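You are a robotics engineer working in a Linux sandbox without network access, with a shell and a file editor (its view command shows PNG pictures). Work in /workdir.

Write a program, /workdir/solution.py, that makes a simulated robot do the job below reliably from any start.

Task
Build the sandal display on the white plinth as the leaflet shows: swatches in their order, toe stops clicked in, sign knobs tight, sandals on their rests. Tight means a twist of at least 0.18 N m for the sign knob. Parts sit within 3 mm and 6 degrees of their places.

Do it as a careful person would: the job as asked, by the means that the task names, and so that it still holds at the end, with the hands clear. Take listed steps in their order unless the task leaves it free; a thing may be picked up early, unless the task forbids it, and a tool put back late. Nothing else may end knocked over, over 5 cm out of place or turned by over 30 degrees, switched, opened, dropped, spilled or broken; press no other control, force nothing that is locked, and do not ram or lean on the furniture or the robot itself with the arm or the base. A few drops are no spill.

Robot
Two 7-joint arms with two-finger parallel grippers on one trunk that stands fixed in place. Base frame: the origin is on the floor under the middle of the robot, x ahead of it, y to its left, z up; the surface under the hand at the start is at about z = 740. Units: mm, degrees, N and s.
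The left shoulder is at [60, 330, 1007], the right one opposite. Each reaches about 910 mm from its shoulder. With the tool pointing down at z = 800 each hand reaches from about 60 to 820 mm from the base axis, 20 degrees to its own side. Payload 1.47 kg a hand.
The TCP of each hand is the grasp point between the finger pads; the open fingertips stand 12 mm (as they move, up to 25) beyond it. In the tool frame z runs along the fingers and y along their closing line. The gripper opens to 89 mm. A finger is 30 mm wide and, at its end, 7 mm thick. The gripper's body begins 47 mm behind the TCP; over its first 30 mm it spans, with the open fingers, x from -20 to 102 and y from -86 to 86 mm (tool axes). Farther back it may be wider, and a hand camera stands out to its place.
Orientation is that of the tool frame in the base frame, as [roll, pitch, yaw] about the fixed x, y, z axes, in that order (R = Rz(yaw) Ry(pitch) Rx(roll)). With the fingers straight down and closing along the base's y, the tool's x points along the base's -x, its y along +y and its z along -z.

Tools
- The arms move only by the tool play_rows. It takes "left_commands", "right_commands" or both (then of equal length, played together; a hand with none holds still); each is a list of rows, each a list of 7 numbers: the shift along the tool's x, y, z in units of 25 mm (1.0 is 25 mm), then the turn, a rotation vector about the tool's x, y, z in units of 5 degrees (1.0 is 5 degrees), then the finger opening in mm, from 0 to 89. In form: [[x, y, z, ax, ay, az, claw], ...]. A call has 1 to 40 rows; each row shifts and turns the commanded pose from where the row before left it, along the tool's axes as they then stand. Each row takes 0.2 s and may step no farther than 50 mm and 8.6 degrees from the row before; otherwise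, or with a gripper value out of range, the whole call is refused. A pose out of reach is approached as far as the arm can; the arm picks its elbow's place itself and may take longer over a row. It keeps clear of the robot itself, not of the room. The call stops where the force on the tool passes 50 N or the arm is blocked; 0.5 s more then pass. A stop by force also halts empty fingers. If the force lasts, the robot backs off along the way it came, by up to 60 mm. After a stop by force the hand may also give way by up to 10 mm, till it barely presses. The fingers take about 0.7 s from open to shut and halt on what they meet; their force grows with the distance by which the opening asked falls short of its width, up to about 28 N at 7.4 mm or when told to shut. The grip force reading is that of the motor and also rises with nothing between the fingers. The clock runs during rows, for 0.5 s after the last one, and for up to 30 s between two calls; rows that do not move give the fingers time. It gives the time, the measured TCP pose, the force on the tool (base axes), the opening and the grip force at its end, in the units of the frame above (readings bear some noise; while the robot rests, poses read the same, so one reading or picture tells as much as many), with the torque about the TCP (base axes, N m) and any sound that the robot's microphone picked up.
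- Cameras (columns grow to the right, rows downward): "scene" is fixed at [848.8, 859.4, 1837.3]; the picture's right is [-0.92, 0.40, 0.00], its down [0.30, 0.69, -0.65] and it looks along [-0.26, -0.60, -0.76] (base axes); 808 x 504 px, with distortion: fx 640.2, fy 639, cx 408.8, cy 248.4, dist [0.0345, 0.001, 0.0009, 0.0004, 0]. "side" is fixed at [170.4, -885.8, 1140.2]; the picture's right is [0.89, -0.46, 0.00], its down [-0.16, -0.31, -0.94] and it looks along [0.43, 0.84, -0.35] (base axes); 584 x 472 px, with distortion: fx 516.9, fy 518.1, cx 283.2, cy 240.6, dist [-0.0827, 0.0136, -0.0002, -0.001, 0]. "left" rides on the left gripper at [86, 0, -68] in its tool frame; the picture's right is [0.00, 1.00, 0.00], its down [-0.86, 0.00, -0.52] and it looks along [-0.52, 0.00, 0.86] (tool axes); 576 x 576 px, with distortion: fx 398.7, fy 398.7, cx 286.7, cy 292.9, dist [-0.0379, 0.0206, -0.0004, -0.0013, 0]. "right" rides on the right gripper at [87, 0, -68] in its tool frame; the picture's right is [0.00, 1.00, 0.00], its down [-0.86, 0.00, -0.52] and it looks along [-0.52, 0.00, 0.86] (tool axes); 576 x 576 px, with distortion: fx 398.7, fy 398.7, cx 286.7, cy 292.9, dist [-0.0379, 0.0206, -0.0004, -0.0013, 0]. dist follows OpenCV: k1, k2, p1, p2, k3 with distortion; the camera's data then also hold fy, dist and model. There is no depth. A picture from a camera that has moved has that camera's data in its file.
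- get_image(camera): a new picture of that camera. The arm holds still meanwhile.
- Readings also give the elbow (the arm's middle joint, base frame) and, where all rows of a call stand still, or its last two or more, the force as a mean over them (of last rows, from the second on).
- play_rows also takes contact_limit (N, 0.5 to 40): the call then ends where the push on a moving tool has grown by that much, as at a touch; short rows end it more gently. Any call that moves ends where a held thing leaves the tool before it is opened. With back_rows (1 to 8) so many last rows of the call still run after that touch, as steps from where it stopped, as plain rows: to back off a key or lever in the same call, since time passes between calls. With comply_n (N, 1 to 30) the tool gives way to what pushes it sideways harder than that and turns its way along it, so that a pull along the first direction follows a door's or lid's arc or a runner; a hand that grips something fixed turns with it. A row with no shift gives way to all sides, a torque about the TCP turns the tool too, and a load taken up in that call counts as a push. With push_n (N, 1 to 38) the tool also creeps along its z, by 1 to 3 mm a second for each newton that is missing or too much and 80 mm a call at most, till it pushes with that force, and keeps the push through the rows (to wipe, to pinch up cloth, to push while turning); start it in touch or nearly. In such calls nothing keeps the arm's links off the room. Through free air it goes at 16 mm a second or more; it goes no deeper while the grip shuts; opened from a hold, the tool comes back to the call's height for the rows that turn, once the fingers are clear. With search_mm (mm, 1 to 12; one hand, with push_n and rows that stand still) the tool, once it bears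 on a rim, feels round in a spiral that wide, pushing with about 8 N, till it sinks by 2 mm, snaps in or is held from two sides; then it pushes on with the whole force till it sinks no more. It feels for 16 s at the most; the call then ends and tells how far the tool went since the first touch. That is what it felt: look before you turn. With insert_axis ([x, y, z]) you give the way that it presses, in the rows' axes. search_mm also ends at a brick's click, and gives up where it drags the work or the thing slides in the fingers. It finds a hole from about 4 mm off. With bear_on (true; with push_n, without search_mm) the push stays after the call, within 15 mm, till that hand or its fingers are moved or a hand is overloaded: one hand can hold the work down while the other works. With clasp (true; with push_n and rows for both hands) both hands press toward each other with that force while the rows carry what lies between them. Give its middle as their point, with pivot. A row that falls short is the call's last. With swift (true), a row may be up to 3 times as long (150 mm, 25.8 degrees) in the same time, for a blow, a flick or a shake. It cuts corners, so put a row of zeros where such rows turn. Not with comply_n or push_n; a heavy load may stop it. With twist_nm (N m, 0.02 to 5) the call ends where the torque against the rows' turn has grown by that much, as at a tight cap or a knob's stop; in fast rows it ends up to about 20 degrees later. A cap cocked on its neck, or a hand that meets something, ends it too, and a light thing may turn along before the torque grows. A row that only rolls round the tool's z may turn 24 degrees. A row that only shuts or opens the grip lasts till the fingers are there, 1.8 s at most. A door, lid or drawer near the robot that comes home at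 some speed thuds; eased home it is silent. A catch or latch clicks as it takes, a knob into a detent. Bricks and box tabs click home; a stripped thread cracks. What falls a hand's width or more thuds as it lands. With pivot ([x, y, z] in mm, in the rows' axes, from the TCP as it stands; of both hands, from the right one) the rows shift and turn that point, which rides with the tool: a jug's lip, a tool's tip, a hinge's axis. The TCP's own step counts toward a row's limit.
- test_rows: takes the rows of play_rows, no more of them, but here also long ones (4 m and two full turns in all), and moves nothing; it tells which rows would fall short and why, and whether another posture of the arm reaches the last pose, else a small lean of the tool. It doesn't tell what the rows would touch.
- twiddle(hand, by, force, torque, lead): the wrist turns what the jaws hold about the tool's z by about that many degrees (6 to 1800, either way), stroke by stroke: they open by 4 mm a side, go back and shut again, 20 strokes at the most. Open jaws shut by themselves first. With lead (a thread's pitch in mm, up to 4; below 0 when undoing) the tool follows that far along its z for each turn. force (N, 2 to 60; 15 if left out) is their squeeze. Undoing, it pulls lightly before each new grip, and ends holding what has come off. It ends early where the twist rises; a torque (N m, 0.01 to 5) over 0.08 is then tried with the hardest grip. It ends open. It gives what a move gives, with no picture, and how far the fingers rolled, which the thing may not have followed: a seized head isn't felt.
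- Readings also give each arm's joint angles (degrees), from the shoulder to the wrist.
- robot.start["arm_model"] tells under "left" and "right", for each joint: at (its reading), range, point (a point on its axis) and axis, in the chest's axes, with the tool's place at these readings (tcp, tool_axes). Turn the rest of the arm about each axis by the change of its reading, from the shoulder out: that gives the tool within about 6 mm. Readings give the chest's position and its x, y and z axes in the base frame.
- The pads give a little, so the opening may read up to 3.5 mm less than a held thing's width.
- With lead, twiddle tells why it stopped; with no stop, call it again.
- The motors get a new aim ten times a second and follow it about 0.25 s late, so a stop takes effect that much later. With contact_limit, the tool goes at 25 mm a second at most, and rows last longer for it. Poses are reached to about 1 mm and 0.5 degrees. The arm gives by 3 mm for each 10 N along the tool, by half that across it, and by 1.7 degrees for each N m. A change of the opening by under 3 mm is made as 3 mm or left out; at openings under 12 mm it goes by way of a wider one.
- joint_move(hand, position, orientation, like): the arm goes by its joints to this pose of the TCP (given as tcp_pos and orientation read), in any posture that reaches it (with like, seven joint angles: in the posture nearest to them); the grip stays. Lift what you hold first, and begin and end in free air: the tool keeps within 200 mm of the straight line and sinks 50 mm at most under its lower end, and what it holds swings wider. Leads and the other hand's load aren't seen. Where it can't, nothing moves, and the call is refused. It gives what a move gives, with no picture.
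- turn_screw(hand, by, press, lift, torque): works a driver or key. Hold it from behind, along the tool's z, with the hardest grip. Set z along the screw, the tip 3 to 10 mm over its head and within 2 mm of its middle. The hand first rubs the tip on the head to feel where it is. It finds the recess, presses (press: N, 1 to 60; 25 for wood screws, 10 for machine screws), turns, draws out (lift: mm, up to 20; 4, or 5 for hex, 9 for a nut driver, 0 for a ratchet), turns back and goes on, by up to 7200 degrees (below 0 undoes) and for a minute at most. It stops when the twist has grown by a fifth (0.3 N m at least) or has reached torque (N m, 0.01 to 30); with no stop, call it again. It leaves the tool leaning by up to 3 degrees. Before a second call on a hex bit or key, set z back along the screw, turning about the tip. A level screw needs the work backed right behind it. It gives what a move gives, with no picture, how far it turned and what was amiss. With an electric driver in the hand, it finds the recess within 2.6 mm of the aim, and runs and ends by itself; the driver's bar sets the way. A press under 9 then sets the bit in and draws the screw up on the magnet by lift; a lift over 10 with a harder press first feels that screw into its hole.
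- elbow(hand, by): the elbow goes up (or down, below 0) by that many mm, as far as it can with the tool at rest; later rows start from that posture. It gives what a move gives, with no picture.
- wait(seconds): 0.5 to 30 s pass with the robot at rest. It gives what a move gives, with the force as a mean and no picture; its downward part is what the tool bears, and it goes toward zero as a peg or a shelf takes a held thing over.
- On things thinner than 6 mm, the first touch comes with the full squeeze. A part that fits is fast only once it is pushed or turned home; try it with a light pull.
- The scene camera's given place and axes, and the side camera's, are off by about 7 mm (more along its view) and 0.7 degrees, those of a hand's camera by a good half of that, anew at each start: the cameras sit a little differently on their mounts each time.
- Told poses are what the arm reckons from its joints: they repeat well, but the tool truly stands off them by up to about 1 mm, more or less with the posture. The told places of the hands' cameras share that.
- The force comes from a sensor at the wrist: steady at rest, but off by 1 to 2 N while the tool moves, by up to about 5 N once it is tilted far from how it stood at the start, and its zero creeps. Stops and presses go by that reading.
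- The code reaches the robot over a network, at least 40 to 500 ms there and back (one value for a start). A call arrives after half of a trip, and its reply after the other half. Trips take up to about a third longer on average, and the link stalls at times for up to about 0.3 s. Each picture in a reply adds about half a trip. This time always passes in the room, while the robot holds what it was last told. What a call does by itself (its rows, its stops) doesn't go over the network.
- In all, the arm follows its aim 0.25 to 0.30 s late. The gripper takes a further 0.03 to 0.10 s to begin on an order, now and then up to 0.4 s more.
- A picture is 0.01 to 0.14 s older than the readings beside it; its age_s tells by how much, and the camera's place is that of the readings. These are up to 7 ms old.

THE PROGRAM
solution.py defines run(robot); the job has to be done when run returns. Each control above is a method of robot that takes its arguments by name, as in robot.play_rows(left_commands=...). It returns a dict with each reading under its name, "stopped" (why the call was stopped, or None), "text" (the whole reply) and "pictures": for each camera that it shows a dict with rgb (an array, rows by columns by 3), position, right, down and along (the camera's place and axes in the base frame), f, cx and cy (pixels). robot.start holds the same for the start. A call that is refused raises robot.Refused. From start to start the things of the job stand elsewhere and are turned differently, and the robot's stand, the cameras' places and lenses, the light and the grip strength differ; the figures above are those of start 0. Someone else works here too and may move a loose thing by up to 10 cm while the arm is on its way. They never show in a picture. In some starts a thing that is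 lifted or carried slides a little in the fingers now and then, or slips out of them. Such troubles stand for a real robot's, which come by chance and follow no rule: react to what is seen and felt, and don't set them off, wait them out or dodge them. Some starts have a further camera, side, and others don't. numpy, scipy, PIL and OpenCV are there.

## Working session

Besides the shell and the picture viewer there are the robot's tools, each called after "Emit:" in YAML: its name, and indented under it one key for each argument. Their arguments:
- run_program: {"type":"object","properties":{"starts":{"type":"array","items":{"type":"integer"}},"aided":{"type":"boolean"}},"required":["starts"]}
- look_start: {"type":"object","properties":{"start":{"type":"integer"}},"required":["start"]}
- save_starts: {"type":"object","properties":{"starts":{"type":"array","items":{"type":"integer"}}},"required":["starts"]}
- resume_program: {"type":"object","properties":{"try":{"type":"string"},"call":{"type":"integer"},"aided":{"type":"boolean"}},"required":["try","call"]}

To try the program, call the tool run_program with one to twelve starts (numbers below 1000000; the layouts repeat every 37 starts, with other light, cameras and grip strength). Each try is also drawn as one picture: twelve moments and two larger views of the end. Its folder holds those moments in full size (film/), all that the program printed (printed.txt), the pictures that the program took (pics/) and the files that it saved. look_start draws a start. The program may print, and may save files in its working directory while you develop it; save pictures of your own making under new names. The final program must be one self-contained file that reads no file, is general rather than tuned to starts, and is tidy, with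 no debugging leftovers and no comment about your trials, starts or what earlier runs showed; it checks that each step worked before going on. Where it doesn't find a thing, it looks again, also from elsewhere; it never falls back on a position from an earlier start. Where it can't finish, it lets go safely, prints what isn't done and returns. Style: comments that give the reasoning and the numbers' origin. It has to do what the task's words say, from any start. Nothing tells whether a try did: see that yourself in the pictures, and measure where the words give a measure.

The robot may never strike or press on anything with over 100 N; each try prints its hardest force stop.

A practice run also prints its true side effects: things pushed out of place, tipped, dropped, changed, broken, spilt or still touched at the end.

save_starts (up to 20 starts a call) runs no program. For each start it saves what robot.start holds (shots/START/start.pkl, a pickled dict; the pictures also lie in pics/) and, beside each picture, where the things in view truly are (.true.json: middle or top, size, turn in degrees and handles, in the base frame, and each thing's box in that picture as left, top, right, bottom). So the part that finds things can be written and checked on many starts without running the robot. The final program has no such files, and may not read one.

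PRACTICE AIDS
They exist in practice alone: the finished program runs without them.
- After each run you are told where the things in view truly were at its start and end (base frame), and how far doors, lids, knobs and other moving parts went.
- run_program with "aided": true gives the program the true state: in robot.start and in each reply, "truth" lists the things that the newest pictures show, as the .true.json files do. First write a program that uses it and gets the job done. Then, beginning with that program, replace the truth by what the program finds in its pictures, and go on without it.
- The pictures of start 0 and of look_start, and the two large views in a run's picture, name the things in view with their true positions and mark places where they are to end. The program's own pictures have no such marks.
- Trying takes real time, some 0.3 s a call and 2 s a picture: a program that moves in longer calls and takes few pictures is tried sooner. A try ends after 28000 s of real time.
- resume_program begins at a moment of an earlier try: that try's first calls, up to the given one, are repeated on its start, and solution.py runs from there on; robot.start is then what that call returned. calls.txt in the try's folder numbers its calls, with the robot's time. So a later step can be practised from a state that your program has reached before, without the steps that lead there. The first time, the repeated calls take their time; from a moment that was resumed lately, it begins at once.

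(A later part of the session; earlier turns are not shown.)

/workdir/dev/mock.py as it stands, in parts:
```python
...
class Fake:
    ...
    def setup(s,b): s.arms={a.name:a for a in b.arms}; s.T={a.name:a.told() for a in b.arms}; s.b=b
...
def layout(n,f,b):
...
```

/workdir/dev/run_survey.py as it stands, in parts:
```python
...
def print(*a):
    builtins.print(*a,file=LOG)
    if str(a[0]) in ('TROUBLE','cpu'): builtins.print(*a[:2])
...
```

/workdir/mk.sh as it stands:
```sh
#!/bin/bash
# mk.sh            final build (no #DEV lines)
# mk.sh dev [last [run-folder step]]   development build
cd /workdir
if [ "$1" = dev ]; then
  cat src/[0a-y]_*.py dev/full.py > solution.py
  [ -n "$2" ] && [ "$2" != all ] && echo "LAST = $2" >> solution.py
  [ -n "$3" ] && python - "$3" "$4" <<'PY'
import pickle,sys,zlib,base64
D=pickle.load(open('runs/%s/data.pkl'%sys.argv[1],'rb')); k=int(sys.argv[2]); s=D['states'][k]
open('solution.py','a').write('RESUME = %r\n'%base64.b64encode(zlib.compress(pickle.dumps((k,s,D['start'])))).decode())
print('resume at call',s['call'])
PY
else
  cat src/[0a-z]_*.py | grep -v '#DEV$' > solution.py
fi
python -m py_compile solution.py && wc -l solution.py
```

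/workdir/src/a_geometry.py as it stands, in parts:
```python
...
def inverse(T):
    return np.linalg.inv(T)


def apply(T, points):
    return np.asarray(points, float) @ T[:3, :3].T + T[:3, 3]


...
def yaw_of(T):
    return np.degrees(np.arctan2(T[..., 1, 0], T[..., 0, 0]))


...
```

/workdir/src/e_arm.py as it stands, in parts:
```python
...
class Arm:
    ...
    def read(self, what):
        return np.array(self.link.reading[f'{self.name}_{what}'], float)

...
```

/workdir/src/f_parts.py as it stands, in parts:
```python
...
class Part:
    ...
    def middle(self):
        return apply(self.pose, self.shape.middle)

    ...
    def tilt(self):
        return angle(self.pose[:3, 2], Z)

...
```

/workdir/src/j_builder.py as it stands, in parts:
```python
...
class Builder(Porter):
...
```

```bash
cd /workdir && tail -c +29001 src/i_*.py; cat src/j_*.py src/z_*.py
```

```text
# ----------------------------------------------------------------------------------------------
# Building: the leaflet's steps, with the two-handed press of a toe stop and the turning of a knob.
# ----------------------------------------------------------------------------------------------

SIDES = {1: 'left', -1: 'right'}
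POST_HEIGHT = {1: 55.0, -1: 85.0}      # the leaflet has the short post on the left
SLOT_DEPTH = 11.0
SIGN_Z, ROD_TOP = 134.5, 205.0         # on the poles' shoulders
KNOB_Z, THREAD = 190.5, 6.0            # a knob's foot when tight, and how far it is screwed down (pitch 1 mm)
SAG = pose((-0.6, 0, 1.3), spin(Y * -5))       # a rest hangs toe down by the play of its tenon
SANDAL_X = 3.5
STOP_PROUD = 2.8                       # a toe stop's shoulder over the rest before it clicks
TIGHT = 0.24                           # N m: the 0.18 asked for, and the torque reading's scatter twice over


class Builder(Porter):
    def __init__(self, robot):
        super().__init__(robot)
        self.swatches = {colour: swatch(colour) for colour in PRINTED}
        self.holder, self.ticket, self.sign = holder(), ticket(), sign()
        self.posts = {1: post('short post', POST_HEIGHT[1]), -1: post('long post', POST_HEIGHT[-1])}
        self.rests, self.stops, self.poles, self.knobs = (
            {side: make(f'{word} {name}') for side, word in SIDES.items()}
            for make, name in ((rest, 'shoe rest'), (stop, 'toe stop'), (pole, 'sign pole'), (knob, 'sign knob')))
        self.sandals = {side: sandal(f'{word} sandal', side) for side, word in SIDES.items()}
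        groups = (self.swatches, self.posts, self.rests, self.stops, self.poles, self.knobs, self.sandals)
        self.parts = [self.holder, self.ticket, self.sign] + [part for group in groups for part in group.values()]
        self.order = []

    def steps(self):
        """The leaflet's steps in their order, as words and what does them."""
        steps = [('finding the plinth and the parts, and reading the leaflet', self.take_stock)]
        steps += [(f'swatch {k + 1} of 5', functools.partial(self.set_swatch, k)) for k in range(len(WELLS))]
        steps += [('ticket holder', self.set_holder), ('ticket', self.set_ticket)]
        for words, work in (('post', self.set_post), ('shoe rest', self.set_rest), ('toe stop', self.set_stop),
                            ('sign pole', self.set_pole), ('sign', None), ('sign knob', self.set_knob),
                            ('sandal', self.set_sandal)):
            steps += [(f'{word} {words}', functools.partial(work, side)) for side, word in SIDES.items()] if work else [
                (words, self.set_sign)]
        return steps

    def take_stock(self):
        views = self.find_kit()
        # These come standing in their racks; each is looked at before it is gripped.
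        racked = [(self.ticket, pose((-144.5, 406, -13), spin(Y * 4)))]
        for side in SIDES:
            racked += [(self.posts[side], pose((20, side * RACK_Y, -14))), (self.poles[side], pose((75, side * RACK_Y, -14))),
                       (self.stops[side], pose((-35, side * RACK_Y, 6))),
                       (self.rests[side], pose((-9.9, side * PEG_Y, -3), spin(Y * -3.5)))]
        for part, T in racked:
            part.pose, part.sure = self.kit @ T, True
        for group in ([*self.sandals.values(), self.sign],
                      [part for part in self.swatches.values() if part.colour != 'black'],
                      [self.holder, self.swatches['black'], *self.knobs.values()]):
            self.spot(group, views)
        leftward = [0 if part.pose is None else part.pose[1, 3] - self.kit[1, 3] for part in self.knobs.values()]
        if leftward[0] < leftward[1]:
            self.knobs[1].pose, self.knobs[-1].pose = self.knobs[-1].pose, self.knobs[1].pose
        self.unseen = self.unseen[:0]
        self.order = self.read_leaflet()

    def on_plinth(self, part, x, y, z, depth, **options):
        return Place(self.kit @ pose((x, y, z)) @ part.alike(), depth, **options)

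    def set_swatch(self, k):
        part = self.swatches[self.order[k]]
        self.bring(part, self.on_plinth(part, *WELLS[k], -SEAT_DEPTH, SEAT_DEPTH))

    def set_holder(self):
        self.bring(self.holder, self.on_plinth(self.holder, *RECESS, -SEAT_DEPTH, SEAT_DEPTH, fine=True))

    def set_ticket(self):
        """It keeps its print toward the robot, as it has in its stand.

        The slot's play would let it lean by 7 degrees. Put against one rim with a slight lean that
        way, it has its foot on the same side and stays within half of that."""
        leaning = pose((0, 0, 26 - SLOT_DEPTH), spin(Y * 2))
        self.holder.pose = max(self.holder.pose @ self.holder.alike(), key=lambda T: T[:3, 0] @ self.kit[:3, 0])
        self.bring(self.ticket, Place(leaning[None], SLOT_DEPTH, self.holder, settles=pose(R=spin(Y * -2)), nudge=0.8 * X))

    def set_post(self, side):
        self.bring(self.posts[side], self.on_plinth(self.posts[side], 0, side * POST_Y, 0, 22.5))

    def rest_place(self, side):
        return self.on_plinth(self.rests[side], 0, side * POST_Y, POST_HEIGHT[side], 18, settles=SAG)

    def set_rest(self, side):
        self.rests[side].play = (1.5, 1.5, 0.3, 1, 0.7, 5)
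        self.bring(self.rests[side], self.rest_place(side))

    def set_stop(self, side):
        part, base, snaps = self.stops[side], self.rests[side], self.link.snaps
        # Of the pin's 8.5 mm, 4.5 are put in; that keeps it up, and it drops the rest of its way by itself.
        loose = Place(pose(TOE_HOLE + Z * 4) @ part.alike(), 4.5, base, wobbly=True, yields=True, lean=15,
                      settles=pose(Z * (STOP_PROUD - 4)))
        for _ in range(3):
            self.bring(part, loose)
            if self.link.snaps == snaps:
                self.click(part, base, self.rest_place(side).goals()[0])
            if self.link.snaps > snaps:
                self.square(base, self.rest_place(side))
                part.pose = base.pose @ pose(TOE_HOLE)
                return
            part.sure = False
        raise Trouble(f'the {part.name} does not click in')

    def fingertip_poses(self, arm, point, normal, leans, obstacles):
        """Poses in which the shut fingers touch a point of a face with their lowest edge, the easiest first."""
        rolls, leans = np.reshape(np.meshgrid(np.arange(-165, 166, 15), leans), (2, -1))
        axes = tool_axes(arm.bearing(point) + rolls, leans)
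        tips = oblong(15, 7, fingertip(0)) @ np.swapaxes(axes, 1, 2)
        heights = tips @ normal
        touching = heights < heights.min(1, keepdims=True) + 2
        contact = (tips * touching[..., None]).sum(1) / touching.sum(1, keepdims=True)
        tools = pose(point - contact + normal * (contact @ normal - heights.min(1))[:, None], axes)
        gaps, strain = np.transpose([arm.room(shifted(tools, Z * up), hand_boxes(0), obstacles) for up in (8, APPROACH)], (1, 0, 2))
        cost = np.where(gaps.min(0) > 4, 10 * strain.max(0) + 0.1 * np.abs(leans) + np.abs(rolls) / 60, np.inf)
        return [(cost[k], tools[k]) for k in np.argsort(cost) if np.isfinite(cost[k])]

    def pressing_poses(self, stop_top, heel, normal, without):
        """Which arm presses and which holds down, and their poses: the easiest pairs that keep clear of each other."""
        pairs, around = [], self.surroundings(without)
        for presser in self.arms:
            helper = self.other(presser)
            for cost, tool in self.fingertip_poses(presser, stop_top, Z, (0,), around)[:10]:
                taken = grown(np.vstack([presser.body(shifted(tool, Z * up), hand_boxes(0)) for up in (0, 30)]), 20)
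                for more, other in self.fingertip_poses(helper, heel, normal, (0, 15, 25, 35, -15, -25), np.vstack([around, taken]))[:2]:
                    pairs.append((cost + more, presser, tool, helper, other))
        return [pair[1:] for pair in sorted(pairs, key=lambda pair: pair[0])]

    def click(self, part, base, level):
        """Press a toe stop home. The toe hangs free, so the other hand holds the heel down meanwhile."""
        level = pose(level[:3, 3], spin(Z * yaw_of(base.pose)))
        top, heel = apply(level, [TOE_HOLE + Z * (STOP_HEIGHT + STOP_PROUD), (90, 0, rest_top(90))])
        normal = level[:3, :3] @ spin(Y * -REST_SLOPE) @ Z
        for presser, tool, helper, other in self.pressing_poses(top, heel, normal, [part, base])[:8]:
            try:
                self.use(presser)
                self.go(presser, shifted(tool, Z * 30), 0.0)
                self.go(helper, shifted(other, Z * 30), 0.0)
                break
            except Trouble as trouble:
                log('  click poses', trouble)  #DEV
        else:
            raise Trouble(f'the hands find no room to press the {part.name} in')
        hands, homes = (presser, helper), [shifted(tool, Z * 1.5), other]
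        helper.straight_to(other, mm=2.5)
        helper.settle(other)
        presser.straight_to(homes[0], mm=6, contact_limit=TOUCH)
        presser.settle(pose((*tool[:2, 3], presser.tool()[2, 3]), tool[:3, :3]))
        zeros, aimed, snaps = [arm.read('contact_force')[2] for arm in hands], np.zeros((2, 3)), self.link.snaps

        def both(shifts, count):
            rows = {f'{arm.name}_commands': arm.shift_rows(by, np.linalg.norm(by) / count * 1.001)[:count] + arm.still(2)
                    for arm, by in zip(hands, shifts)}
            return self.link.call('play_rows', **rows)['stopped']

        # Each arm gives by about 0.6 mm for each newton, and sideways too. The steps make up for
        # that, so that the rest stays level. The robot would break off at 50 N.
        for _ in range(24):
            forces = [arm.read('contact_force')[2] - zero for arm, zero in zip(hands, zeros)]
            if self.link.snaps > snaps or forces[0] > 39:
                log('  press', np.round(forces, 1), [(arm.tool() - home)[:3, 3] for arm, home in zip(hands, homes)], self.link.snaps - snaps, presser.width())  #DEV
                break
            shifts = 0.7 * np.array([(home - arm.tool())[:3, 3] for arm, home in zip(hands, homes)])
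            shifts[0, 2] = -2.5
            shifts[1, 2] = np.clip(shifts[1, 2] - 2.0 * (forces[0] > 1.5), -4, 1) * (forces[1] < 42)
            aimed += shifts
            if both(shifts, 2):
                aimed[:] = 0
                break
        both(-aimed + [Z * 4, Z * 0.01], 8)
        presser.straight_to(shifted(tool, Z * 30))
        helper.shift(Z * 14, mm=2)
        helper.straight_to(shifted(other, Z * 30))
        self.park(helper)

    def square(self, part, place):
        """Turn a rest straight on its post, if need be, by shutting the fingers on it."""
        for _ in range(3):
            points = apply(part.pose, [(-130, 0, 5), (0, 0, 26), (90, 0, 42)])
            arm = self.use(self.nearer(part.middle()))
            if not self.confirm(part, self.look(arm, points, 290, from_new_side([], 0), [part]), part.play):
                raise Trouble(f'the {part.name} is no longer on its post')
            askew = wrap(yaw_of(part.pose) - yaw_of(self.kit))
            log('askew', askew, truth_error(part))  #DEV
            if abs(askew) < 1.2:
                return
            seen, part.pose = part.pose, place.goals()[0] @ place.settles
            errand = self.plan(part, Place(part.pose[None]))
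            if not errand:
                part.pose = seen
                break
            tool = part.pose @ errand.grip.tool
            errand.arm.follow(errand.way, errand.opening)
            errand.arm.straight_to(tool, mm=6, contact_limit=6)
            errand.arm.settle(tool)
            errand.arm.grip(0)
            errand.arm.grip(errand.opening)
            self.withdraw(errand.arm)
        if not place.has(part):
            raise Trouble(f'the {part.name} stays askew')

    def set_pole(self, side):
        self.check_plinth()
        self.bring(self.poles[side], self.on_plinth(self.poles[side], POLE_X, side * POLE_Y, 0, 27, wobbly=True))

    def set_sign(self):
        self.sign.play = (1.5, 1.5, 0.2, 0.2, 1, 0.7)
        self.bring(self.sign, self.on_plinth(self.sign, POLE_X, 0, SIGN_Z, ROD_TOP - SIGN_Z, wobbly=True))

    def set_knob(self, side):
        part = self.knobs[side]
        end = np.sign(self.sign.pose[:3, 1] @ self.kit[:3, 1]) * side * POLE_Y
        loose = pose((0, end, KNOB_Z + THREAD - SIGN_Z)) @ part.alike()
        self.bring(part, Place(loose, ROD_TOP - KNOB_Z - THREAD, self.sign, wobbly=True, fine=True))
        self.tighten(part)

    def stroke_for(self, part):
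        """An arm over a knob, and the stroke that it has: the tool's pose at its start, and its angle.

        Where the knob is too far for an upright hand, the hand leans and circles round it."""
        foot, obstacles = part.pose[:3, 3], self.surroundings([part, self.sign])
        rolls = np.arange(160, -161, -8)
        for lean, arm in itertools.product((0, 10, 20, 30, 38), sorted(self.arms, key=lambda a: abs(a.shoulder[1] - foot[1]))):
            axes = tool_axes(arm.bearing(foot) + rolls, lean)
            tools = pose(foot + Z * (4.5 + 15 * np.sin(np.radians(lean))) - fingertip(27) * axes[..., 2], axes)
            posture = Posture(arm.shoulder, tools)
            free = arm.room(shifted(tools, Z * -THREAD), hand_boxes(27, 37), obstacles)[0] > 1.8
            free &= (posture.stretch < 632) & (np.abs(posture.roll) < 165)
            runs = [list(run) for good, run in itertools.groupby(range(len(rolls)), free.__getitem__) if good]
            run = max(runs, key=len, default=[])
            while len(run) > 11:
                way = self.way_to(self.use(arm), backed(tools[run[0]], APPROACH), 37.0)
                if way and arm.reaches(way + [Stance.near(tools[k], way[-1].heading + rolls[k] - rolls[run[0]]) for k in run[::3] + run[-1:]]):
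                    arm.follow(way, 37.0)
                    log('stroke', arm.name, lean, rolls[run[0]], rolls[run[-1]])  #DEV
                    return arm, tools[run[0]], float(rolls[run[0]] - rolls[run[-1]])
                run = run[2:-2]
        raise Trouble(f'no hand can turn the {part.name}')

    def tighten(self, part):
        """Screw a knob down, stroke by stroke, and then ease it on till the wrist feels it tight."""
        arm, start, stroke = self.stroke_for(part)
        before = part.pose
        if not self.confirm(part, self.snap(arm), (2, 2, 0.3, 0.2, 0.2, 1)):
            raise Trouble(f'the {part.name} is no longer on its rod')
        centre, start = part.pose[:3, 3], shifted(start, (part.pose - before)[:3, 3] * (1, 1, 0))

        def turn(degrees, per_row, still=1, **options):
            here, count = arm.tool(), max(1, int(np.ceil(abs(degrees) / per_row)))
            poses = np.array([turned(here, spin(Z * degrees * k / count), centre) for k in range(1, count + 1)])
            return arm.play(rows_through(here, poses, arm.opening) + arm.still(still), **options)

        def twist():
            return (arm.read('ft_torque') + np.cross(arm.tool()[:3, 3] - centre, arm.read('contact_force')) / 1000)[2]

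        def gone():
            return heading - arm.stance().heading

        arm.straight_to(start, mm=6, contact_limit=6)
        heading, total, felt = arm.stance().heading, 0.0, []

        def tight():
            """Two readings show it, or the pads have been slipping for a while at a lesser twist that will do."""
            return len(felt) > 1 and (np.mean(felt[-2:]) > TIGHT or np.sum(np.array(felt) > TIGHT - 0.04) > 14)

        while not tight() and total < 360 * (THREAD + 3):
            arm.settle(shifted(start, Z * -min(total / 360, THREAD)), 0.6)
            arm.play(arm.still(3))
            zero = twist()
            arm.grip(0)
            if not -4 < arm.width() - 27 < 2:
                break
            seated = bool(felt) or bool(turn(-stroke, ROW_DEGREES, twist_nm=0.1)['stopped'])
            log('  stroke', round(total), round(gone()), round(twist() - zero, 3), arm.read('contact_force'), (arm.tool() - start)[:3, 3], seated)  #DEV
            while seated and not tight() and gone() < stroke - 4:
                turn(-4, 4, still=3)
                felt.append(twist() - zero)
            log('  ease', round(gone()), np.round(np.array(felt) * 100).astype(int).tolist()) if seated else 0  #DEV
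            if np.max(felt, initial=0) < 0.08:
                felt = []                      # something else had stopped the stroke
            total += gone()
            arm.grip(37)
            if not tight():
                turn(gone(), 24, swift=True)
        arm.grip(37)
        self.withdraw(arm)
        part.pose = shifted(part.pose, Z * -THREAD)
        if not tight():
            raise Trouble(f'the {part.name} does not get tight')

    def set_sandal(self, side):
        """The leaflet's plan has the middle of the sandal over the post."""
        on_slope = pose((SANDAL_X, 0, rest_top(SANDAL_X)), spin(Y * -REST_SLOPE))
        self.bring(self.sandals[side], Place(on_slope[None], base=self.rests[side]))

    def clear_hands(self):
        for work in [self.recover] + [functools.partial(self.park, arm) for arm in self.arms]:
            try:
                work()
            except Trouble as trouble:
                print(f'While taking the hands away: {trouble}.')


def run(robot):
    builder = Builder(robot)
    steps = builder.steps()
    try:
        while steps:
            steps[0][1]()
            steps.pop(0)
    except Trouble as trouble:
        print(f'Stopped: {trouble}. Not done: {", ".join(words for words, _ in steps)}.')
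    else:
        print('The sandal display is built.')
    builder.clear_hands()
```

```bash
cd /workdir && cat dev/full.py dev/mock.py dev/mockall.sh; cat /tmp/ed.py
```

```text
# ---- development harness ----
import pickle, io, time, base64, traceback, zlib
np.set_printoptions(suppress=True, precision=1, linewidth=250, legacy='1.25')
DEV = dict(calls=0, t=0, views=[], shows=[], truth={}, states={}, builder=None, moves=[])
LOGF = open('log.txt', 'w')
def log(*a):
    print('%4d %4.0f' % (DEV['calls'], DEV['t']), *[round(float(x), 2) if isinstance(x, (float, np.floating)) else x for x in a], file=LOGF, flush=True)
class Counting:
    def __init__(self, robot): self.r, self.start, self.Refused = robot, robot.start, robot.Refused
    def __getattr__(self, name):
        def call(**k):
            DEV['calls'] += 1
            reply = getattr(self.r, name)(**k)
            DEV['t'] = reply.get('t', DEV['t'])
            if name == 'test_rows' and 'fall short' in reply['text']: log('    test_rows:', reply['text'][:150].replace('\n', ' ').replace('hand would fall short',''))
            return reply
        return call
def trace(name, arguments, reply):
    extra = [x for x in reply['text'].split('\n') if x and not x.startswith(('t:', 'left_', 'right_', 'chest', 'stops so far', 'stopped', 'hardest')) and 'joints allow' not in x]
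    stopped = reply.get('stopped')
    if stopped and 'changed by as much' in stopped: stopped = None
    if name != 'get_image' and (stopped or extra): log('    >', name, (stopped or '')[:200], [x[:160] for x in extra])
    if name in ('play_rows', 'elbow', 'joint_move'): DEV['moves'].append((DEV['calls'], name, arguments, {k: v for k, v in reply.items() if k.endswith(('angles', 'elbow', 'tcp_pos', 'orientation', 'stopped'))}))
    if reply.get('truth') is not None and name == 'get_image': DEV['truth'] = reply['truth']
def keep(view, arm, bench):
    DEV['views'].append(dict(call=DEV['calls'], hand=arm.name, told=view.told, told_tool=view.told_tool, opening=view.opening, focal=view.focal, centre=view.centre, dist=view.dist, others=view.others, truth=DEV['truth']))
def show(part, T, view, bench, text):
    m = Match(part.shape, T, view, (), 2); size = 260
    uv = view.project(apply(T, part.shape.vertices)); uv = np.clip(uv, -50, 626); c = (uv.min(0) + uv.max(0)) / 2; r = min(np.ptp(uv, axis=0).max() / 2 + 35, 320); s = size / (2 * r)
    M = np.array([[s, 0, size / 2 - s * c[0]], [0, s, size / 2 - s * c[1]]])
    im = cv2.warpAffine(((view.rgb / 255.) ** 0.7 * 255).astype(np.uint8), M, (size, size), flags=cv2.INTER_CUBIC)
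    for p, st, o in zip(m.pixels, m.strength, m.offset):
        q = M[:, :2] @ p + M[:, 2]; good = st * np.exp(-.5 * (o / 1.2) ** 2) > 0.35
        cv2.circle(im, (int(q[0] * 8), int(q[1] * 8)), 7, (0, 255, 0) if good else (255, 0, 255), -1, cv2.LINE_AA, 3)
    for k, t in enumerate(('%d %s' % (DEV['calls'], part.name), text)): cv2.putText(im, t, (3, 13 + 14 * k), 0, 0.45, (255, 255, 0), 1)
    DEV['shows'].append((DEV['calls'], part.name, text, cv2.imencode('.jpg', im[..., ::-1])[1].tobytes()))
def truth_error(part, T=None):
    T = part.pose if T is None else T
    if T is None or not DEV['truth']: return ''
    key = part.name.split()[-1]; c = corners(part.shape.boxes).reshape(-1, 3); p = apply(T, (c.min(0) + c.max(0)) / 2)
    near = [t for t in DEV['truth'] if key in t['name']]
    if not near: return ''
    t = min(near, key=lambda t: np.linalg.norm(p - t['centre']))
    return '{err %s tilt %.0f/%.0f yaw %.0f/%.0f}' % (p - t['centre'], angle(T[:3, 2], Z), t['tilt'], yaw_of(T), t['yaw'])
def state_of(b):
    return dict(kit=b.kit, leaflet=b.leaflet, unseen=b.unseen, order=b.order, seats=[dict(a.seat.__dict__) for a in b.arms], openings=[a.opening for a in b.arms],
                parts={p.name: {k: v for k, v in p.__dict__.items() if k in ('pose', 'sure', 'lost_at', 'play', 'seats')} for p in b.parts}, call=DEV['calls'])
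RESUME = None
LAST = None
def run(robot):
    t0 = time.process_time(); first = 0; state = None
    if RESUME:
        first, state, start = pickle.loads(zlib.decompress(base64.b64decode(RESUME))); DEV['calls'] = state['call']
        for k, v in start.items(): robot.start.setdefault(k, v)
    DEV['start'] = {k: v for k, v in robot.start.items() if k not in ('pictures', 'truth', 'text')}
    b = DEV['builder'] = Builder(Counting(robot)); steps = b.steps(); result = 'DONE'
    if state:
        b.kit, b.leaflet, b.unseen, b.order = state['kit'], state['leaflet'], state['unseen'], state['order']
        for a, s, o in zip(b.arms, state['seats'], state['openings']): a.seat.__dict__.update(s); a.opening = o
        for p in b.parts: p.__dict__.update(state['parts'][p.name])
    try:
        for k, (words, work) in list(enumerate(steps))[first:LAST]:
            DEV['states'][k] = pickle.loads(pickle.dumps(state_of(b))); log('=====', k, words)
            work()
        DEV['states'][k + 1] = state_of(b)
        if LAST is None: b.clear_hands()
    except Exception as e:
        result = 'FAILED at %d %s: %r' % (k, words, e); log(traceback.format_exc())
    DEV['final'] = state_of(b); DEV.pop('builder')
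    pickle.dump(DEV, open('data.pkl', 'wb'))
    print(result, 'cpu %.0f t %.0f calls %d' % (time.process_time() - t0, DEV['t'], DEV['calls']))
# practice drops: DROPS maps a part's name to the number of carried rows after which the fingers open
DROPS = {}
_play = Arm.play
def dropping_play(arm, rows, **options):
    name = arm.part.name if arm.part else None
    if name in DROPS and not options and np.abs(np.array(rows)[:, :6]).sum() > 0:
        if DROPS[name] < len(rows):
            k = DROPS.pop(name); wide = min(arm.span + 22, 89)
            rows = rows[:k] + [[*r[:6], wide] for r in rows[k:k + 2]] + [[0] * 6 + [wide]] * 2 + [[0] * 7] * 3
            reply = _play(arm, rows); log('DROPPED', name, apply(inverse(DEV['builder'].kit), apply(arm.tool() @ arm.held, arm.part.shape.middle)))
            return dict(reply, stopped='the held thing left the tool')
        DROPS[name] -= len(rows)
    return _play(arm, rows, **options)
Arm.play = dropping_play
"kinematic mock: runs the planner over the saved layouts without the simulator"
exec(open('/workdir/dev/lib.py').read())
import time,traceback
VERB=os.environ.get('V')
def log(*a):
    if VERB or a[0] in ('TROUBLE','stroke','  click poses'): print('   ',*a)
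class Refused(Exception): pass
class Fake:
    Refused=Refused
    def __init__(s,n):
        s.start=pickle.load(open(f'/workdir/shots/{n}/start.pkl','rb')); s.r=dict(s.start); s.t=0; s.calls=0
    def setup(s,b): s.arms={a.name:a for a in b.arms}; s.T={a.name:a.told() for a in b.arms}; s.b=b
    def walk(s,h,rows):
        T=s.T[h]; out=[]
        for r in rows:
            T=T@pose(np.array(r[:3])*25,spin(np.array(r[3:6])*5)); out.append(T)
        return np.array(out)
    def test_rows(s,**k):
        (key,rows),=k.items(); h=key.split('_')[0]; s.calls+=1
        if len(rows)>40: raise Refused('long')
        P=Posture(s.arms[h].shoulder,s.walk(h,rows))
        return dict(text='ok' if np.isfinite(P.strain()).all() else 'fall short')
    def play_rows(s,**k):
        s.calls+=1; n=0; s.r['text']=''; s.r['stopped']=None
        if len([h for h in s.T if h+'_commands' in k])==2:
            assert len(k['left_commands'])==len(k['right_commands']); s.r['text']='heard: snap'
        for h in s.T:
            rows=k.get(h+'_commands')
            if rows is None: continue
            R=np.array(rows); f=3 if k.get('swift') else 1
            assert 1<=len(rows)<=40 and np.linalg.norm(R[:,:3],axis=1).max()<=2*f and np.linalg.norm(R[:,3:6],axis=1).max()<=1.72*f,(R,)
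            T=s.T[h]=s.walk(h,rows)[-1]; a=s.arms[h]; P=Posture(a.shoulder,T[None]); n=len(rows)
            j=list(s.r[h+'_joint angles']); j[6]=P.roll[0]*a.roll_sign
            s.r.update({h+'_tcp_pos':T[:3,3].tolist(),h+'_orientation':Rotation.from_matrix(T[:3,:3]).as_euler('xyz',degrees=True).tolist(),h+'_joint angles':j,h+'_elbow':P.elbow[0].tolist(),h+'_gripper_width':rows[-1][6] or (a.span if a.part else 27 if s.knob else 0)})
        s.t+=0.2*n+0.8; s.r['t']=s.t; return dict(s.r)
    def elbow(s,**k): return dict(s.r)
    knob=False
Arm.holds=lambda s:True
Bench.snap=lambda s,a:type('V',(),dict(others=np.zeros((0,5,3)),tool=a.tool(),camera=a.tool()@CAMERA))()
Bench.confirm=lambda s,*a,**k:True
Bench.check_plinth=lambda s:np.eye(4)
Porter.toe_height=lambda s,*a:0
Arm.play_clear=Arm.play
Porter.check_hold=lambda s,*a:None
def _loc(s,p): v=[]; s.close_look(p,v); s.close_look(p,v); p.sure=True
Bench.locate=_loc
def _t(s,p):
    a,T,st=s.stroke_for(p); p.pose=shifted(p.pose,Z*-6)
Builder.tighten=_t
def layout(n,f,b):
    T={}
    for x in glob.glob(f'/workdir/shots/{n}/pics/*.true.json'):
        for t in json.load(open(x))['things']: T[(t['name'],tuple(t['centre']))]=t
    T=list(T.values()); sp=[t for t in T if t['name']=='sign pole' and t['centre'][1]>0][0]
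    b.kit=pose((sp['centre'][0]-75,sp['centre'][1]-410,765)); b.unseen=b.unseen[:0]; b.order=list(PRINTED)
    b.leaflet=grown(moved(leaflet_shape().boxes,pose((240,48,-25))),5)
    b.ticket.pose=b.kit@pose((-143.3,407,-13),spin(Y*3))
    for side in SIDES:
        b.posts[side].pose=b.kit@pose((20,side*RACK_Y,-14)); b.poles[side].pose=b.kit@pose((75,side*RACK_Y,-14)); b.stops[side].pose=b.kit@pose((-35,side*RACK_Y,6))
        b.rests[side].pose=b.kit@pose((-9.5,side*325,-3.4),spin(Y*-3)); b.knobs[side].pose=b.kit@pose((-190,side*350,-25))
    for p in b.parts: p.sure=p.pose is not None
    def put(p,t,yaw,tilt=np.eye(3)): p.pose=levelled(pose(t['centre'],tilt@spin(Z*yaw))@pose(-p.shape.middle),p)
    for t in T:
        k=apply(inverse(b.kit),t['centre']); out=X*np.sign(k[0]) if abs(k[0]-10)-179>abs(k[1])-439 else Y*np.sign(k[1])
        if 'swatch' in t['name']:
            p=b.swatches[t['name'].split()[0]]; put(p,t,0,spin(np.cross(Z,out)*t['tilt']))
            low=apply(p.pose,p.shape.vertices)[:,2].min(); p.pose[2,3]+=max(0,740-low)
        if 'holder' in t['name']:
            b.holder.pose=pose(t['centre'],spin(Z*(t['yaw']+90))@spin(Y*t['tilt']))@pose(-b.holder.shape.middle)
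        if 'sandal' in t['name']: put(b.sandals[int(np.sign(k[1]))],t,t['yaw']+180)
        if t['name']=='display sign': b.sign.pose=pose(t['centre'],spin(Z*(t['yaw']+90))@spin(Y*t['tilt']))@pose(-b.sign.shape.middle)
    for k,p in enumerate(b.parts):
        if p.pose is None: print('   unseen',p.name); p.pose=b.kit@pose((120+3*k,-200-9*k,-16))
for n in map(int,sys.argv[1:] if 'NOMAIN' not in globals() else []):
    f=Fake(n); b=Builder(f); f.setup(b); layout(n,f,b); t0=time.time(); picks=[]
    pk=b.pick
    def pick(e): picks.append(e.part.name.split()[-2][:2]+e.part.name.split()[-1][:2]+e.arm.name[0].upper() if ' ' in e.part.name else e.part.name[:3]); pk(e)
    b.pick=pick
    for words,work in b.steps()[1:]:
        try: work()
        except Trouble as e: print('   FAILED',words,e)
    print(n,b.kit[:2,3],'cpu %.0f t %.0f calls %d'%(time.time()-t0,f.t,f.calls),len(picks),' '.join(picks),flush=True)
cd /workdir; export OMP_NUM_THREADS=1; (python dev/mock.py $(seq 0 17) > /tmp/m1.txt 2>&1 &  python dev/mock.py $(seq 18 36) > /tmp/m2.txt 2>&1; wait); cat /tmp/m1.txt /tmp/m2.txt | grep -v "TROUBLE\|stroke" | cut -c1-${1:-200} | tail -90; grep -h stroke /tmp/m?.txt | awk '{print $3}' | sort | uniq -c
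import sys
def sub(f,a,b,n=1):
    p='/workdir/'+f; s=open(p).read()
    if s.count(a)<1 or (n==1 and s.count(a)!=1): print('!! %s: %d matches for %r'%(f,s.count(a),a[:70])); return
    open(p,'w').write(s.replace(a,b))
def between(f,a,b,new):
    "replace from the start of a up to (not including) b"
    p='/workdir/'+f; s=open(p).read(); i=s.index(a); j=s.index(b,i+1) if b else len(s)
    open(p,'w').write(s[:i]+new+s[j:])
B,C,Dd,Ee,F,H,I,J=['src/'+x+'.py' for x in 'b_models c_vision d_body e_arm f_parts h_bench i_porter j_builder'.split()]
```

```bash
cd /workdir && cat dev/lib.py; ./mk.sh dev all; time bash dev/mockall.sh 150
```

```text
< truncated: earlier output is in /tmp/bash_jobs.1000/1e2f08d19a7d/stdout >
f in sorted(glob.glob('/workdir/src/[a-y]_*.py')): exec(compile(open(f).read(),f,'exec'))
np.set_printoptions(suppress=True,precision=2,linewidth=200)
def save(name,rgb): cv2.imwrite('/workdir/v/'+name,np.ascontiguousarray(rgb[...,::-1]))
def sheet(ims,n):
    h=max(i.shape[0] for i in ims); w=max(i.shape[1] for i in ims)
    ims=[np.pad(i,((0,h-i.shape[0]),(0,w-i.shape[1]),(0,0))) for i in ims]
    while len(ims)%n: ims.append(np.zeros_like(ims[0]))
    return np.vstack([np.hstack(ims[i:i+n]) for i in range(0,len(ims),n)])
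def label(im,t):
    im=np.ascontiguousarray(im); cv2.putText(im,str(t),(3,14),0,0.45,(255,0,255),1); return im
def old_view(png,opening=89,seat=None):
    c=json.load(open(png[:-4]+'.json')); c['rgb']=cv2.imread(png)[...,::-1].copy()
    cam=pose(c['position'],np.array([c['right'],c['down'],c['along']]).T)
    return View(c,cam@inverse(CAMERA),opening,seat or Seat())
def overlay(shape,T,view,obst=(),size=400,pad=12,gamma=0.7,dots=True,mask=False):
    "crop round the model with its visible edge points"
    m=Match(shape,T,view,grown(obst,-0.8) if len(obst) else obst,2)
    uv=view.project(apply(T,shape.vertices)); c=(uv.min(0)+uv.max(0))/2; r=min(np.ptp(uv,axis=0).max()/2+pad,300); s=size/(2*r)
    M=np.array([[s,0,size/2-s*c[0]],[0,s,size/2-s*c[1]]])
    im=((view.rgb/255.)**gamma*255).astype(np.uint8)
    if mask: im=im//(2-view.open[...,None])
    im=cv2.warpAffine(im,M,(size,size),flags=cv2.INTER_CUBIC)
    if dots:
      for p,st,o in zip(m.pixels,m.strength,m.offset):
        q=(M[:,:2]@p+M[:,2]); good=st*np.exp(-.5*(o/1.2)**2)>0.35
        cv2.circle(im,(int(q[0]*8),int(q[1]*8)),9,(0,255,0) if good else (255,0,255),-1,cv2.LINE_AA,3)
    return im
def load_run(d):
    D=pickle.load(open(d+'/data.pkl','rb')); seats={}; V=[]
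    for x in D['views']:
        v=View.__new__(View); v.__dict__.update(x)
        s=seats.setdefault(x['hand'],Seat()); s.__dict__.update(x['seat']); v.seat=s; v.update(); V.append(v)
    T={}
    for v in V:
        for t in v.truth or []: T.setdefault((t['name'],tuple(np.round(np.array(t['centre'])/8))),t)
    return D['kit'],V,list(T.values())
RUNS=sorted(glob.glob('/workdir/runs/021_*')+glob.glob('/workdir/runs/023_*'))
def crop(v,p,r,size=250,g=.55,text=''):
    p=np.asarray(p,float); c=v.project(p[None])[0]; rr=r*v.focal[0]/np.linalg.norm(p-v.eye); s=size/2/rr
    im=cv2.warpAffine(((v.rgb/255.)**g*255).astype(np.uint8),np.array([[s,0,size/2-s*c[0]],[0,s,size/2-s*c[1]]]),(size,size),flags=cv2.INTER_CUBIC)
    return label(im,'%s d%.0f el%.0f'%(text,np.linalg.norm(p-v.eye),90-angle(v.eye-p,Z)))
def nearest(V,p,n=3): return sorted([v for v in V if v.shows(np.asarray(p,float)[None])[0]],key=lambda v:np.linalg.norm(v.eye-p))[:n]

def log(*a): pass
def trace(*a): pass
def keep(*a): pass
def show(*a): pass
def truth_error(*a): return ''
def run_data(d):
    d=sorted(glob.glob('/workdir/runs/'+d+'*'))[0] if not d.startswith('/') else d
    D=pickle.load(open(d+'/data.pkl','rb')); D['dir']=d; return D
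def view_at(D,call):
    x=[v for v in D['views'] if v['call']==call][0]; v=View.__new__(View); v.__dict__.update(x)
    v.seat=Seat(); v.seat.__dict__.update(D['final']['seats'][x['hand']=='right'])
    f=sorted([p for p in glob.glob(D['dir']+'/pics/*.png') if not os.path.basename(p).startswith('000')],key=lambda p:int(os.path.basename(p).split('_')[0]))
    f=f[len(f)-len(D['views']):][[u['call'] for u in D['views']].index(call)]; assert x['hand'] in f
    v.rgb=cv2.GaussianBlur(cv2.imread(f)[...,::-1].copy(),(0,0),0.7); v.update(); return v
def offline(D,state=None):
    "a Builder in a saved state, with no robot behind it"
    class R: start=dict(D['start']); Refused=Exception
    b=Builder(R); s=D['final'] if state is None else D['states'][state]
    b.kit,b.leaflet,b.unseen,b.order=s['kit'],s['leaflet'],s['unseen'],s['order']
    for a,x in zip(b.arms,s['seats']): a.seat.__dict__.update(x)
    for p in b.parts: p.__dict__.update(s['parts'][p.name])
    return b
2868 solution.py
Still running in the background as job /tmp/bash_jobs.1000/1e2f08d19a7d (pid 10610).
```

```bash
tail -n 60 /tmp/bash_jobs.1000/1e2f08d19a7d/stdout; cat /tmp/bash_jobs.1000/1e2f08d19a7d/stderr
```

```text
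    d=sorted(glob.glob('/workdir/runs/'+d+'*'))[0] if not d.startswith('/') else d
    D=pickle.load(open(d+'/data.pkl','rb')); D['dir']=d; return D
def view_at(D,call):
    x=[v for v in D['views'] if v['call']==call][0]; v=View.__new__(View); v.__dict__.update(x)
    v.seat=Seat(); v.seat.__dict__.update(D['final']['seats'][x['hand']=='right'])
    f=sorted([p for p in glob.glob(D['dir']+'/pics/*.png') if not os.path.basename(p).startswith('000')],key=lambda p:int(os.path.basename(p).split('_')[0]))
    f=f[len(f)-len(D['views']):][[u['call'] for u in D['views']].index(call)]; assert x['hand'] in f
    v.rgb=cv2.GaussianBlur(cv2.imread(f)[...,::-1].copy(),(0,0),0.7); v.update(); return v
def offline(D,state=None):
    "a Builder in a saved state, with no robot behind it"
    class R: start=dict(D['start']); Refused=Exception
    b=Builder(R); s=D['final'] if state is None else D['states'][state]
    b.kit,b.leaflet,b.unseen,b.order=s['kit'],s['leaflet'],s['unseen'],s['order']
    for a,x in zip(b.arms,s['seats']): a.seat.__dict__.update(x)
    for p in b.parts: p.__dict__.update(s['parts'][p.name])
    return b
2868 solution.py
0 [545.  -5.] cpu 23 t 659 calls 396 21 blswR reswR grswR blswR yeswR yeswR tihoR tic shpoL lopoR shreL shreR tostL tostR sipoL sipoR sig siknL siknL 
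   FAILED ticket holder no grip brings the ticket holder to its place
   FAILED right sign knob no grip brings the right sign knob to its place
1 [545. -55.] cpu 169 t 646 calls 374 20 blswR reswR reswL reswL grswR blswR yeswR tic shpoL lopoR shreL shreR tostL tostR sipoL sipoR sig siknL lesaL
2 [445.  45.] cpu 39 t 671 calls 402 22 blswR blswR blswR reswR grswR blswR yeswR tihoR tic shpoL lopoL shreL shreL tostL tostR sipoL sipoR sig siknL 
3 [495.  -5.] cpu 28 t 651 calls 388 21 blswR reswR grswR blswR yeswR tihoR tihoR tic shpoL lopoR shreL shreR tostL tostR sipoL sipoR sig siknL siknR 
4 [495.  95.] cpu 35 t 664 calls 398 22 blswR reswR grswR blswR blswR blswR yeswR tihoR tic shpoL lopoL shreL shreL tostL tostL sipoL sipoR sig siknL 
5 [445.  45.] cpu 52 t 694 calls 422 24 blswR blswR blswR reswR grswR blswR blswR blswR yeswR tihoR tic shpoL lopoL shreL shreL tostL tostR sipoL sipo
6 [595.  -5.] cpu 28 t 699 calls 407 22 blswR reswR grswR blswR blswL blswL yeswR tihoR tic shpoL lopoR shreL shreR tostL tostR sipoL sipoR sig siknL 
7 [495.  45.] cpu 62 t 750 calls 448 26 blswR reswR reswR reswR grswR grswR blswR blswR blswR yeswR tihoR tihoR tic shpoL lopoL shreL shreL tostL tost
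8 [495.  95.] cpu 19 t 603 calls 361 20 blswR reswR grswR blswR yeswR tihoR tic shpoL lopoL shreL shreL tostL tostL sipoL sipoR sig siknL siknL lesaL 
9 [545.  95.] cpu 16 t 622 calls 365 20 blswL reswR grswR blswR yeswR tihoR tic shpoL lopoL shreL shreL tostL tostR sipoL sipoR sig siknL siknL lesaL 
10 [595.  45.] cpu 35 t 704 calls 406 22 blswR reswR grswR blswR yeswL tihoR tihoR tihoR tic shpoL lopoR shreL shreR tostL tostR sipoL sipoR sig siknL
11 [595. -55.] cpu 22 t 664 calls 390 21 blswR reswR grswR blswR yeswR tihoR tihoR tic shpoL lopoR shreL shreR tostL tostR sipoL sipoR sig siknL siknL
12 [445.  -5.] cpu 19 t 615 calls 381 20 blswR reswR grswR blswR yeswR tihoR tic shpoL lopoL shreL shreR tostL tostR sipoL sipoR sig siknL siknR lesaL
13 [595.  95.] cpu 46 t 782 calls 452 25 blswL reswR reswL reswL grswR grswL blswR yeswR yeswR yeswR tihoR tic shpoL lopoR shreL shreL tostL tostR sip
14 [545.  95.] cpu 18 t 605 calls 356 20 blswR reswR grswR blswR yeswR tihoR tic shpoL lopoL shreL shreL tostL tostR sipoL sipoR sig siknL siknL lesaL
15 [545. -55.] cpu 17 t 639 calls 374 20 blswR reswR grswR blswR yeswR tihoR tic shpoL lopoR shreL shreR tostL tostR sipoL sipoR sig siknL siknL lesaL
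16 [595.  45.] cpu 34 t 727 calls 421 23 blswR reswR reswL reswL grswR blswR yeswR tihoR tihoR tic shpoL lopoR shreL shreR tostL tostR sipoL sipoR sig
17 [595. -55.] cpu 26 t 674 calls 397 22 blswR blswR reswR grswR blswR yeswR tihoR tihoR tic shpoL lopoR shreL shreR tostL tostR sipoL sipoR sig siknL
18 [545.  -5.] cpu 37 t 689 calls 410 22 blswR reswR grswR blswR yeswR yeswR yeswR tihoR tic shpoL lopoR shreL shreR tostL tostR sipoL sipoR sig siknL
19 [ 595. -105.] cpu 18 t 641 calls 376 20 blswR reswR grswR blswR yeswR tihoR tic shpoL lopoR shreR shreR tostL tostR sipoL sipoR sig siknL siknR les
20 [545. -55.] cpu 26 t 677 calls 390 21 blswR reswR grswR blswR yeswR tihoR tihoR tic shpoL lopoR shreL shreR tostL tostR sipoL sipoR sig siknL siknL
21 [495.  45.] cpu 36 t 641 calls 388 22 blswR reswR grswR blswR blswR blswR yeswR tihoR tic shpoL lopoL shreL shreL tostL tostR sipoL sipoR sig siknL
22 [445.  95.] cpu 18 t 594 calls 354 20 blswR reswR grswR blswR yeswR tihoL tic shpoL lopoL shreL shreL tostL tostL sipoL sipoL sig siknL siknL lesaL
23 [ 595. -105.] cpu 39 t 692 calls 412 23 blswR reswR grswR grswR grswR grswR blswR yeswR tihoR tic shpoL lopoR shreR shreR tostL tostR sipoL sipoR s
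24 [545.  -5.] cpu 26 t 655 calls 394 21 blswR reswR grswR blswR yeswR tihoR tihoR tic shpoL lopoR shreL shreR tostL tostR sipoL sipoR sig siknL siknL
25 [545.  95.] cpu 24 t 646 calls 381 21 blswR reswR grswR blswR yeswL tihoR tihoR tic shpoL lopoL shreL shreL tostL tostR sipoL sipoR sig siknL siknL
26 [595.  45.] cpu 24 t 684 calls 400 22 blswR reswR reswL grswR grswR blswR yeswR tihoR tic shpoL lopoR shreL shreR tostL tostR sipoL sipoR sig siknL
27 [495.  45.] cpu 45 t 702 calls 409 23 blswR reswR reswR reswR grswR blswR yeswR tihoR tihoR tic shpoL lopoL shreL shreL tostL tostR sipoL sipoR sig
28 [545. -55.] cpu 18 t 656 calls 379 20 blswR reswR grswR blswR yeswR tihoR tic shpoL lopoR shreL shreR tostL tostR sipoL sipoR sig siknL siknL lesaL
29 [545. -55.] cpu 17 t 626 calls 371 20 blswR reswR grswR blswR yeswR tihoR tic shpoL lopoR shreL shreR tostL tostR sipoL sipoR sig siknL siknL lesaL
30 [595.  45.] cpu 28 t 695 calls 403 22 blswR reswR grswR blswR blswR yeswR tihoR tihoR tic shpoL lopoR shreL shreR tostL tostR sipoL sipoR sig siknL
31 [ 545. -105.] cpu 45 t 728 calls 425 24 blswR reswR grswR grswL grswL blswR blswR yeswR tihoR tihoR tic shpoR lopoR shreR shreR tostL tostR sipoL s
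32 [595.  45.] cpu 61 t 809 calls 469 26 blswR blswL blswL reswR reswL grswR blswR blswR yeswR tihoR tihoR tihoR tic shpoL lopoR shreL shreR tostL tos
33 [595. -55.] cpu 28 t 708 calls 407 22 blswR reswR grswR grswL grswL blswR yeswR tihoR tic shpoL lopoR shreL shreR tostL tostR sipoL sipoR sig siknL
34 [545.  -5.] cpu 26 t 664 calls 396 21 blswR reswR grswR blswR yeswR tihoR tihoR tic shpoL lopoR shreL shreR tostL tostR sipoL sipoR sig siknL siknL
35 [595. -55.] cpu 27 t 682 calls 406 22 blswR reswR reswR grswR blswR yeswR tihoR tihoR tic shpoL lopoR shreL shreR tostL tostR sipoL sipoR sig siknL
36 [ 545. -105.] cpu 16 t 607 calls 359 20 blswR reswR grswR blswR yeswR tihoR tic shpoR lopoR shreR shreR tostL tostR sipoL sipoR sig siknL siknR les
     33 0
     20 10
     17 20
      3 30

real	11m44.604s
user	17m16.979s
sys	3m0.101s
```

```bash
cd /workdir && cat > /tmp/t1.py <<'E'
NOMAIN=1
exec(open('/workdir/dev/mock.py').read())
n=1
f=Fake(n); b=Builder(f); f.setup(b); layout(n,f,b)
for p in b.parts: print(p.name, apply(inverse(b.kit),p.middle()), round(p.tilt()), round(yaw_of(p.pose)))
E
python /tmp/t1.py; ls shots/1/pics
```

```text
ticket holder [-184. -366.  -12.] 0 177
ticket [-142.2   407.      7.97] 3 0
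sign [158. 305.  12.] 0 0
blue swatch [ 204. -382.  -13.] 0 0
red swatch [ 216. -436.  -12.] 90 151
green swatch [ 176. -223.   -4.] 0 0
black swatch [ 119. -320.   -4.] 0 0
yellow swatch [ 125. -412.   -4.] 0 0
short post [ 20.  410.   22.5] 0 0
long post [  20.  -410.    37.5] 0 0
left shoe rest [-30.65 325.    16.06] 3 0
right shoe rest [ -30.65 -325.     16.06] 3 0
left toe stop [-35.   410.    12.75] 0 0
right toe stop [ -35.   -410.     12.75] 0 0
left sign pole [ 75.  410.   88.5] 0 0
right sign pole [  75.  -410.    88.5] 0 0
left sign knob [-190.  350.  -15.] 0 0
right sign knob [-190. -350.  -15.] 0 0
left sandal [-30. 221.   9.] 0 0
right sandal [ -30. -220.    9.] 0 0
000_left.json
000_left.png
000_left.true.json
000_right.json
000_right.png
000_right.true.json
000_scene.json
000_scene.png
000_scene.true.json
000_side.json
000_side.png
000_side.true.json
```

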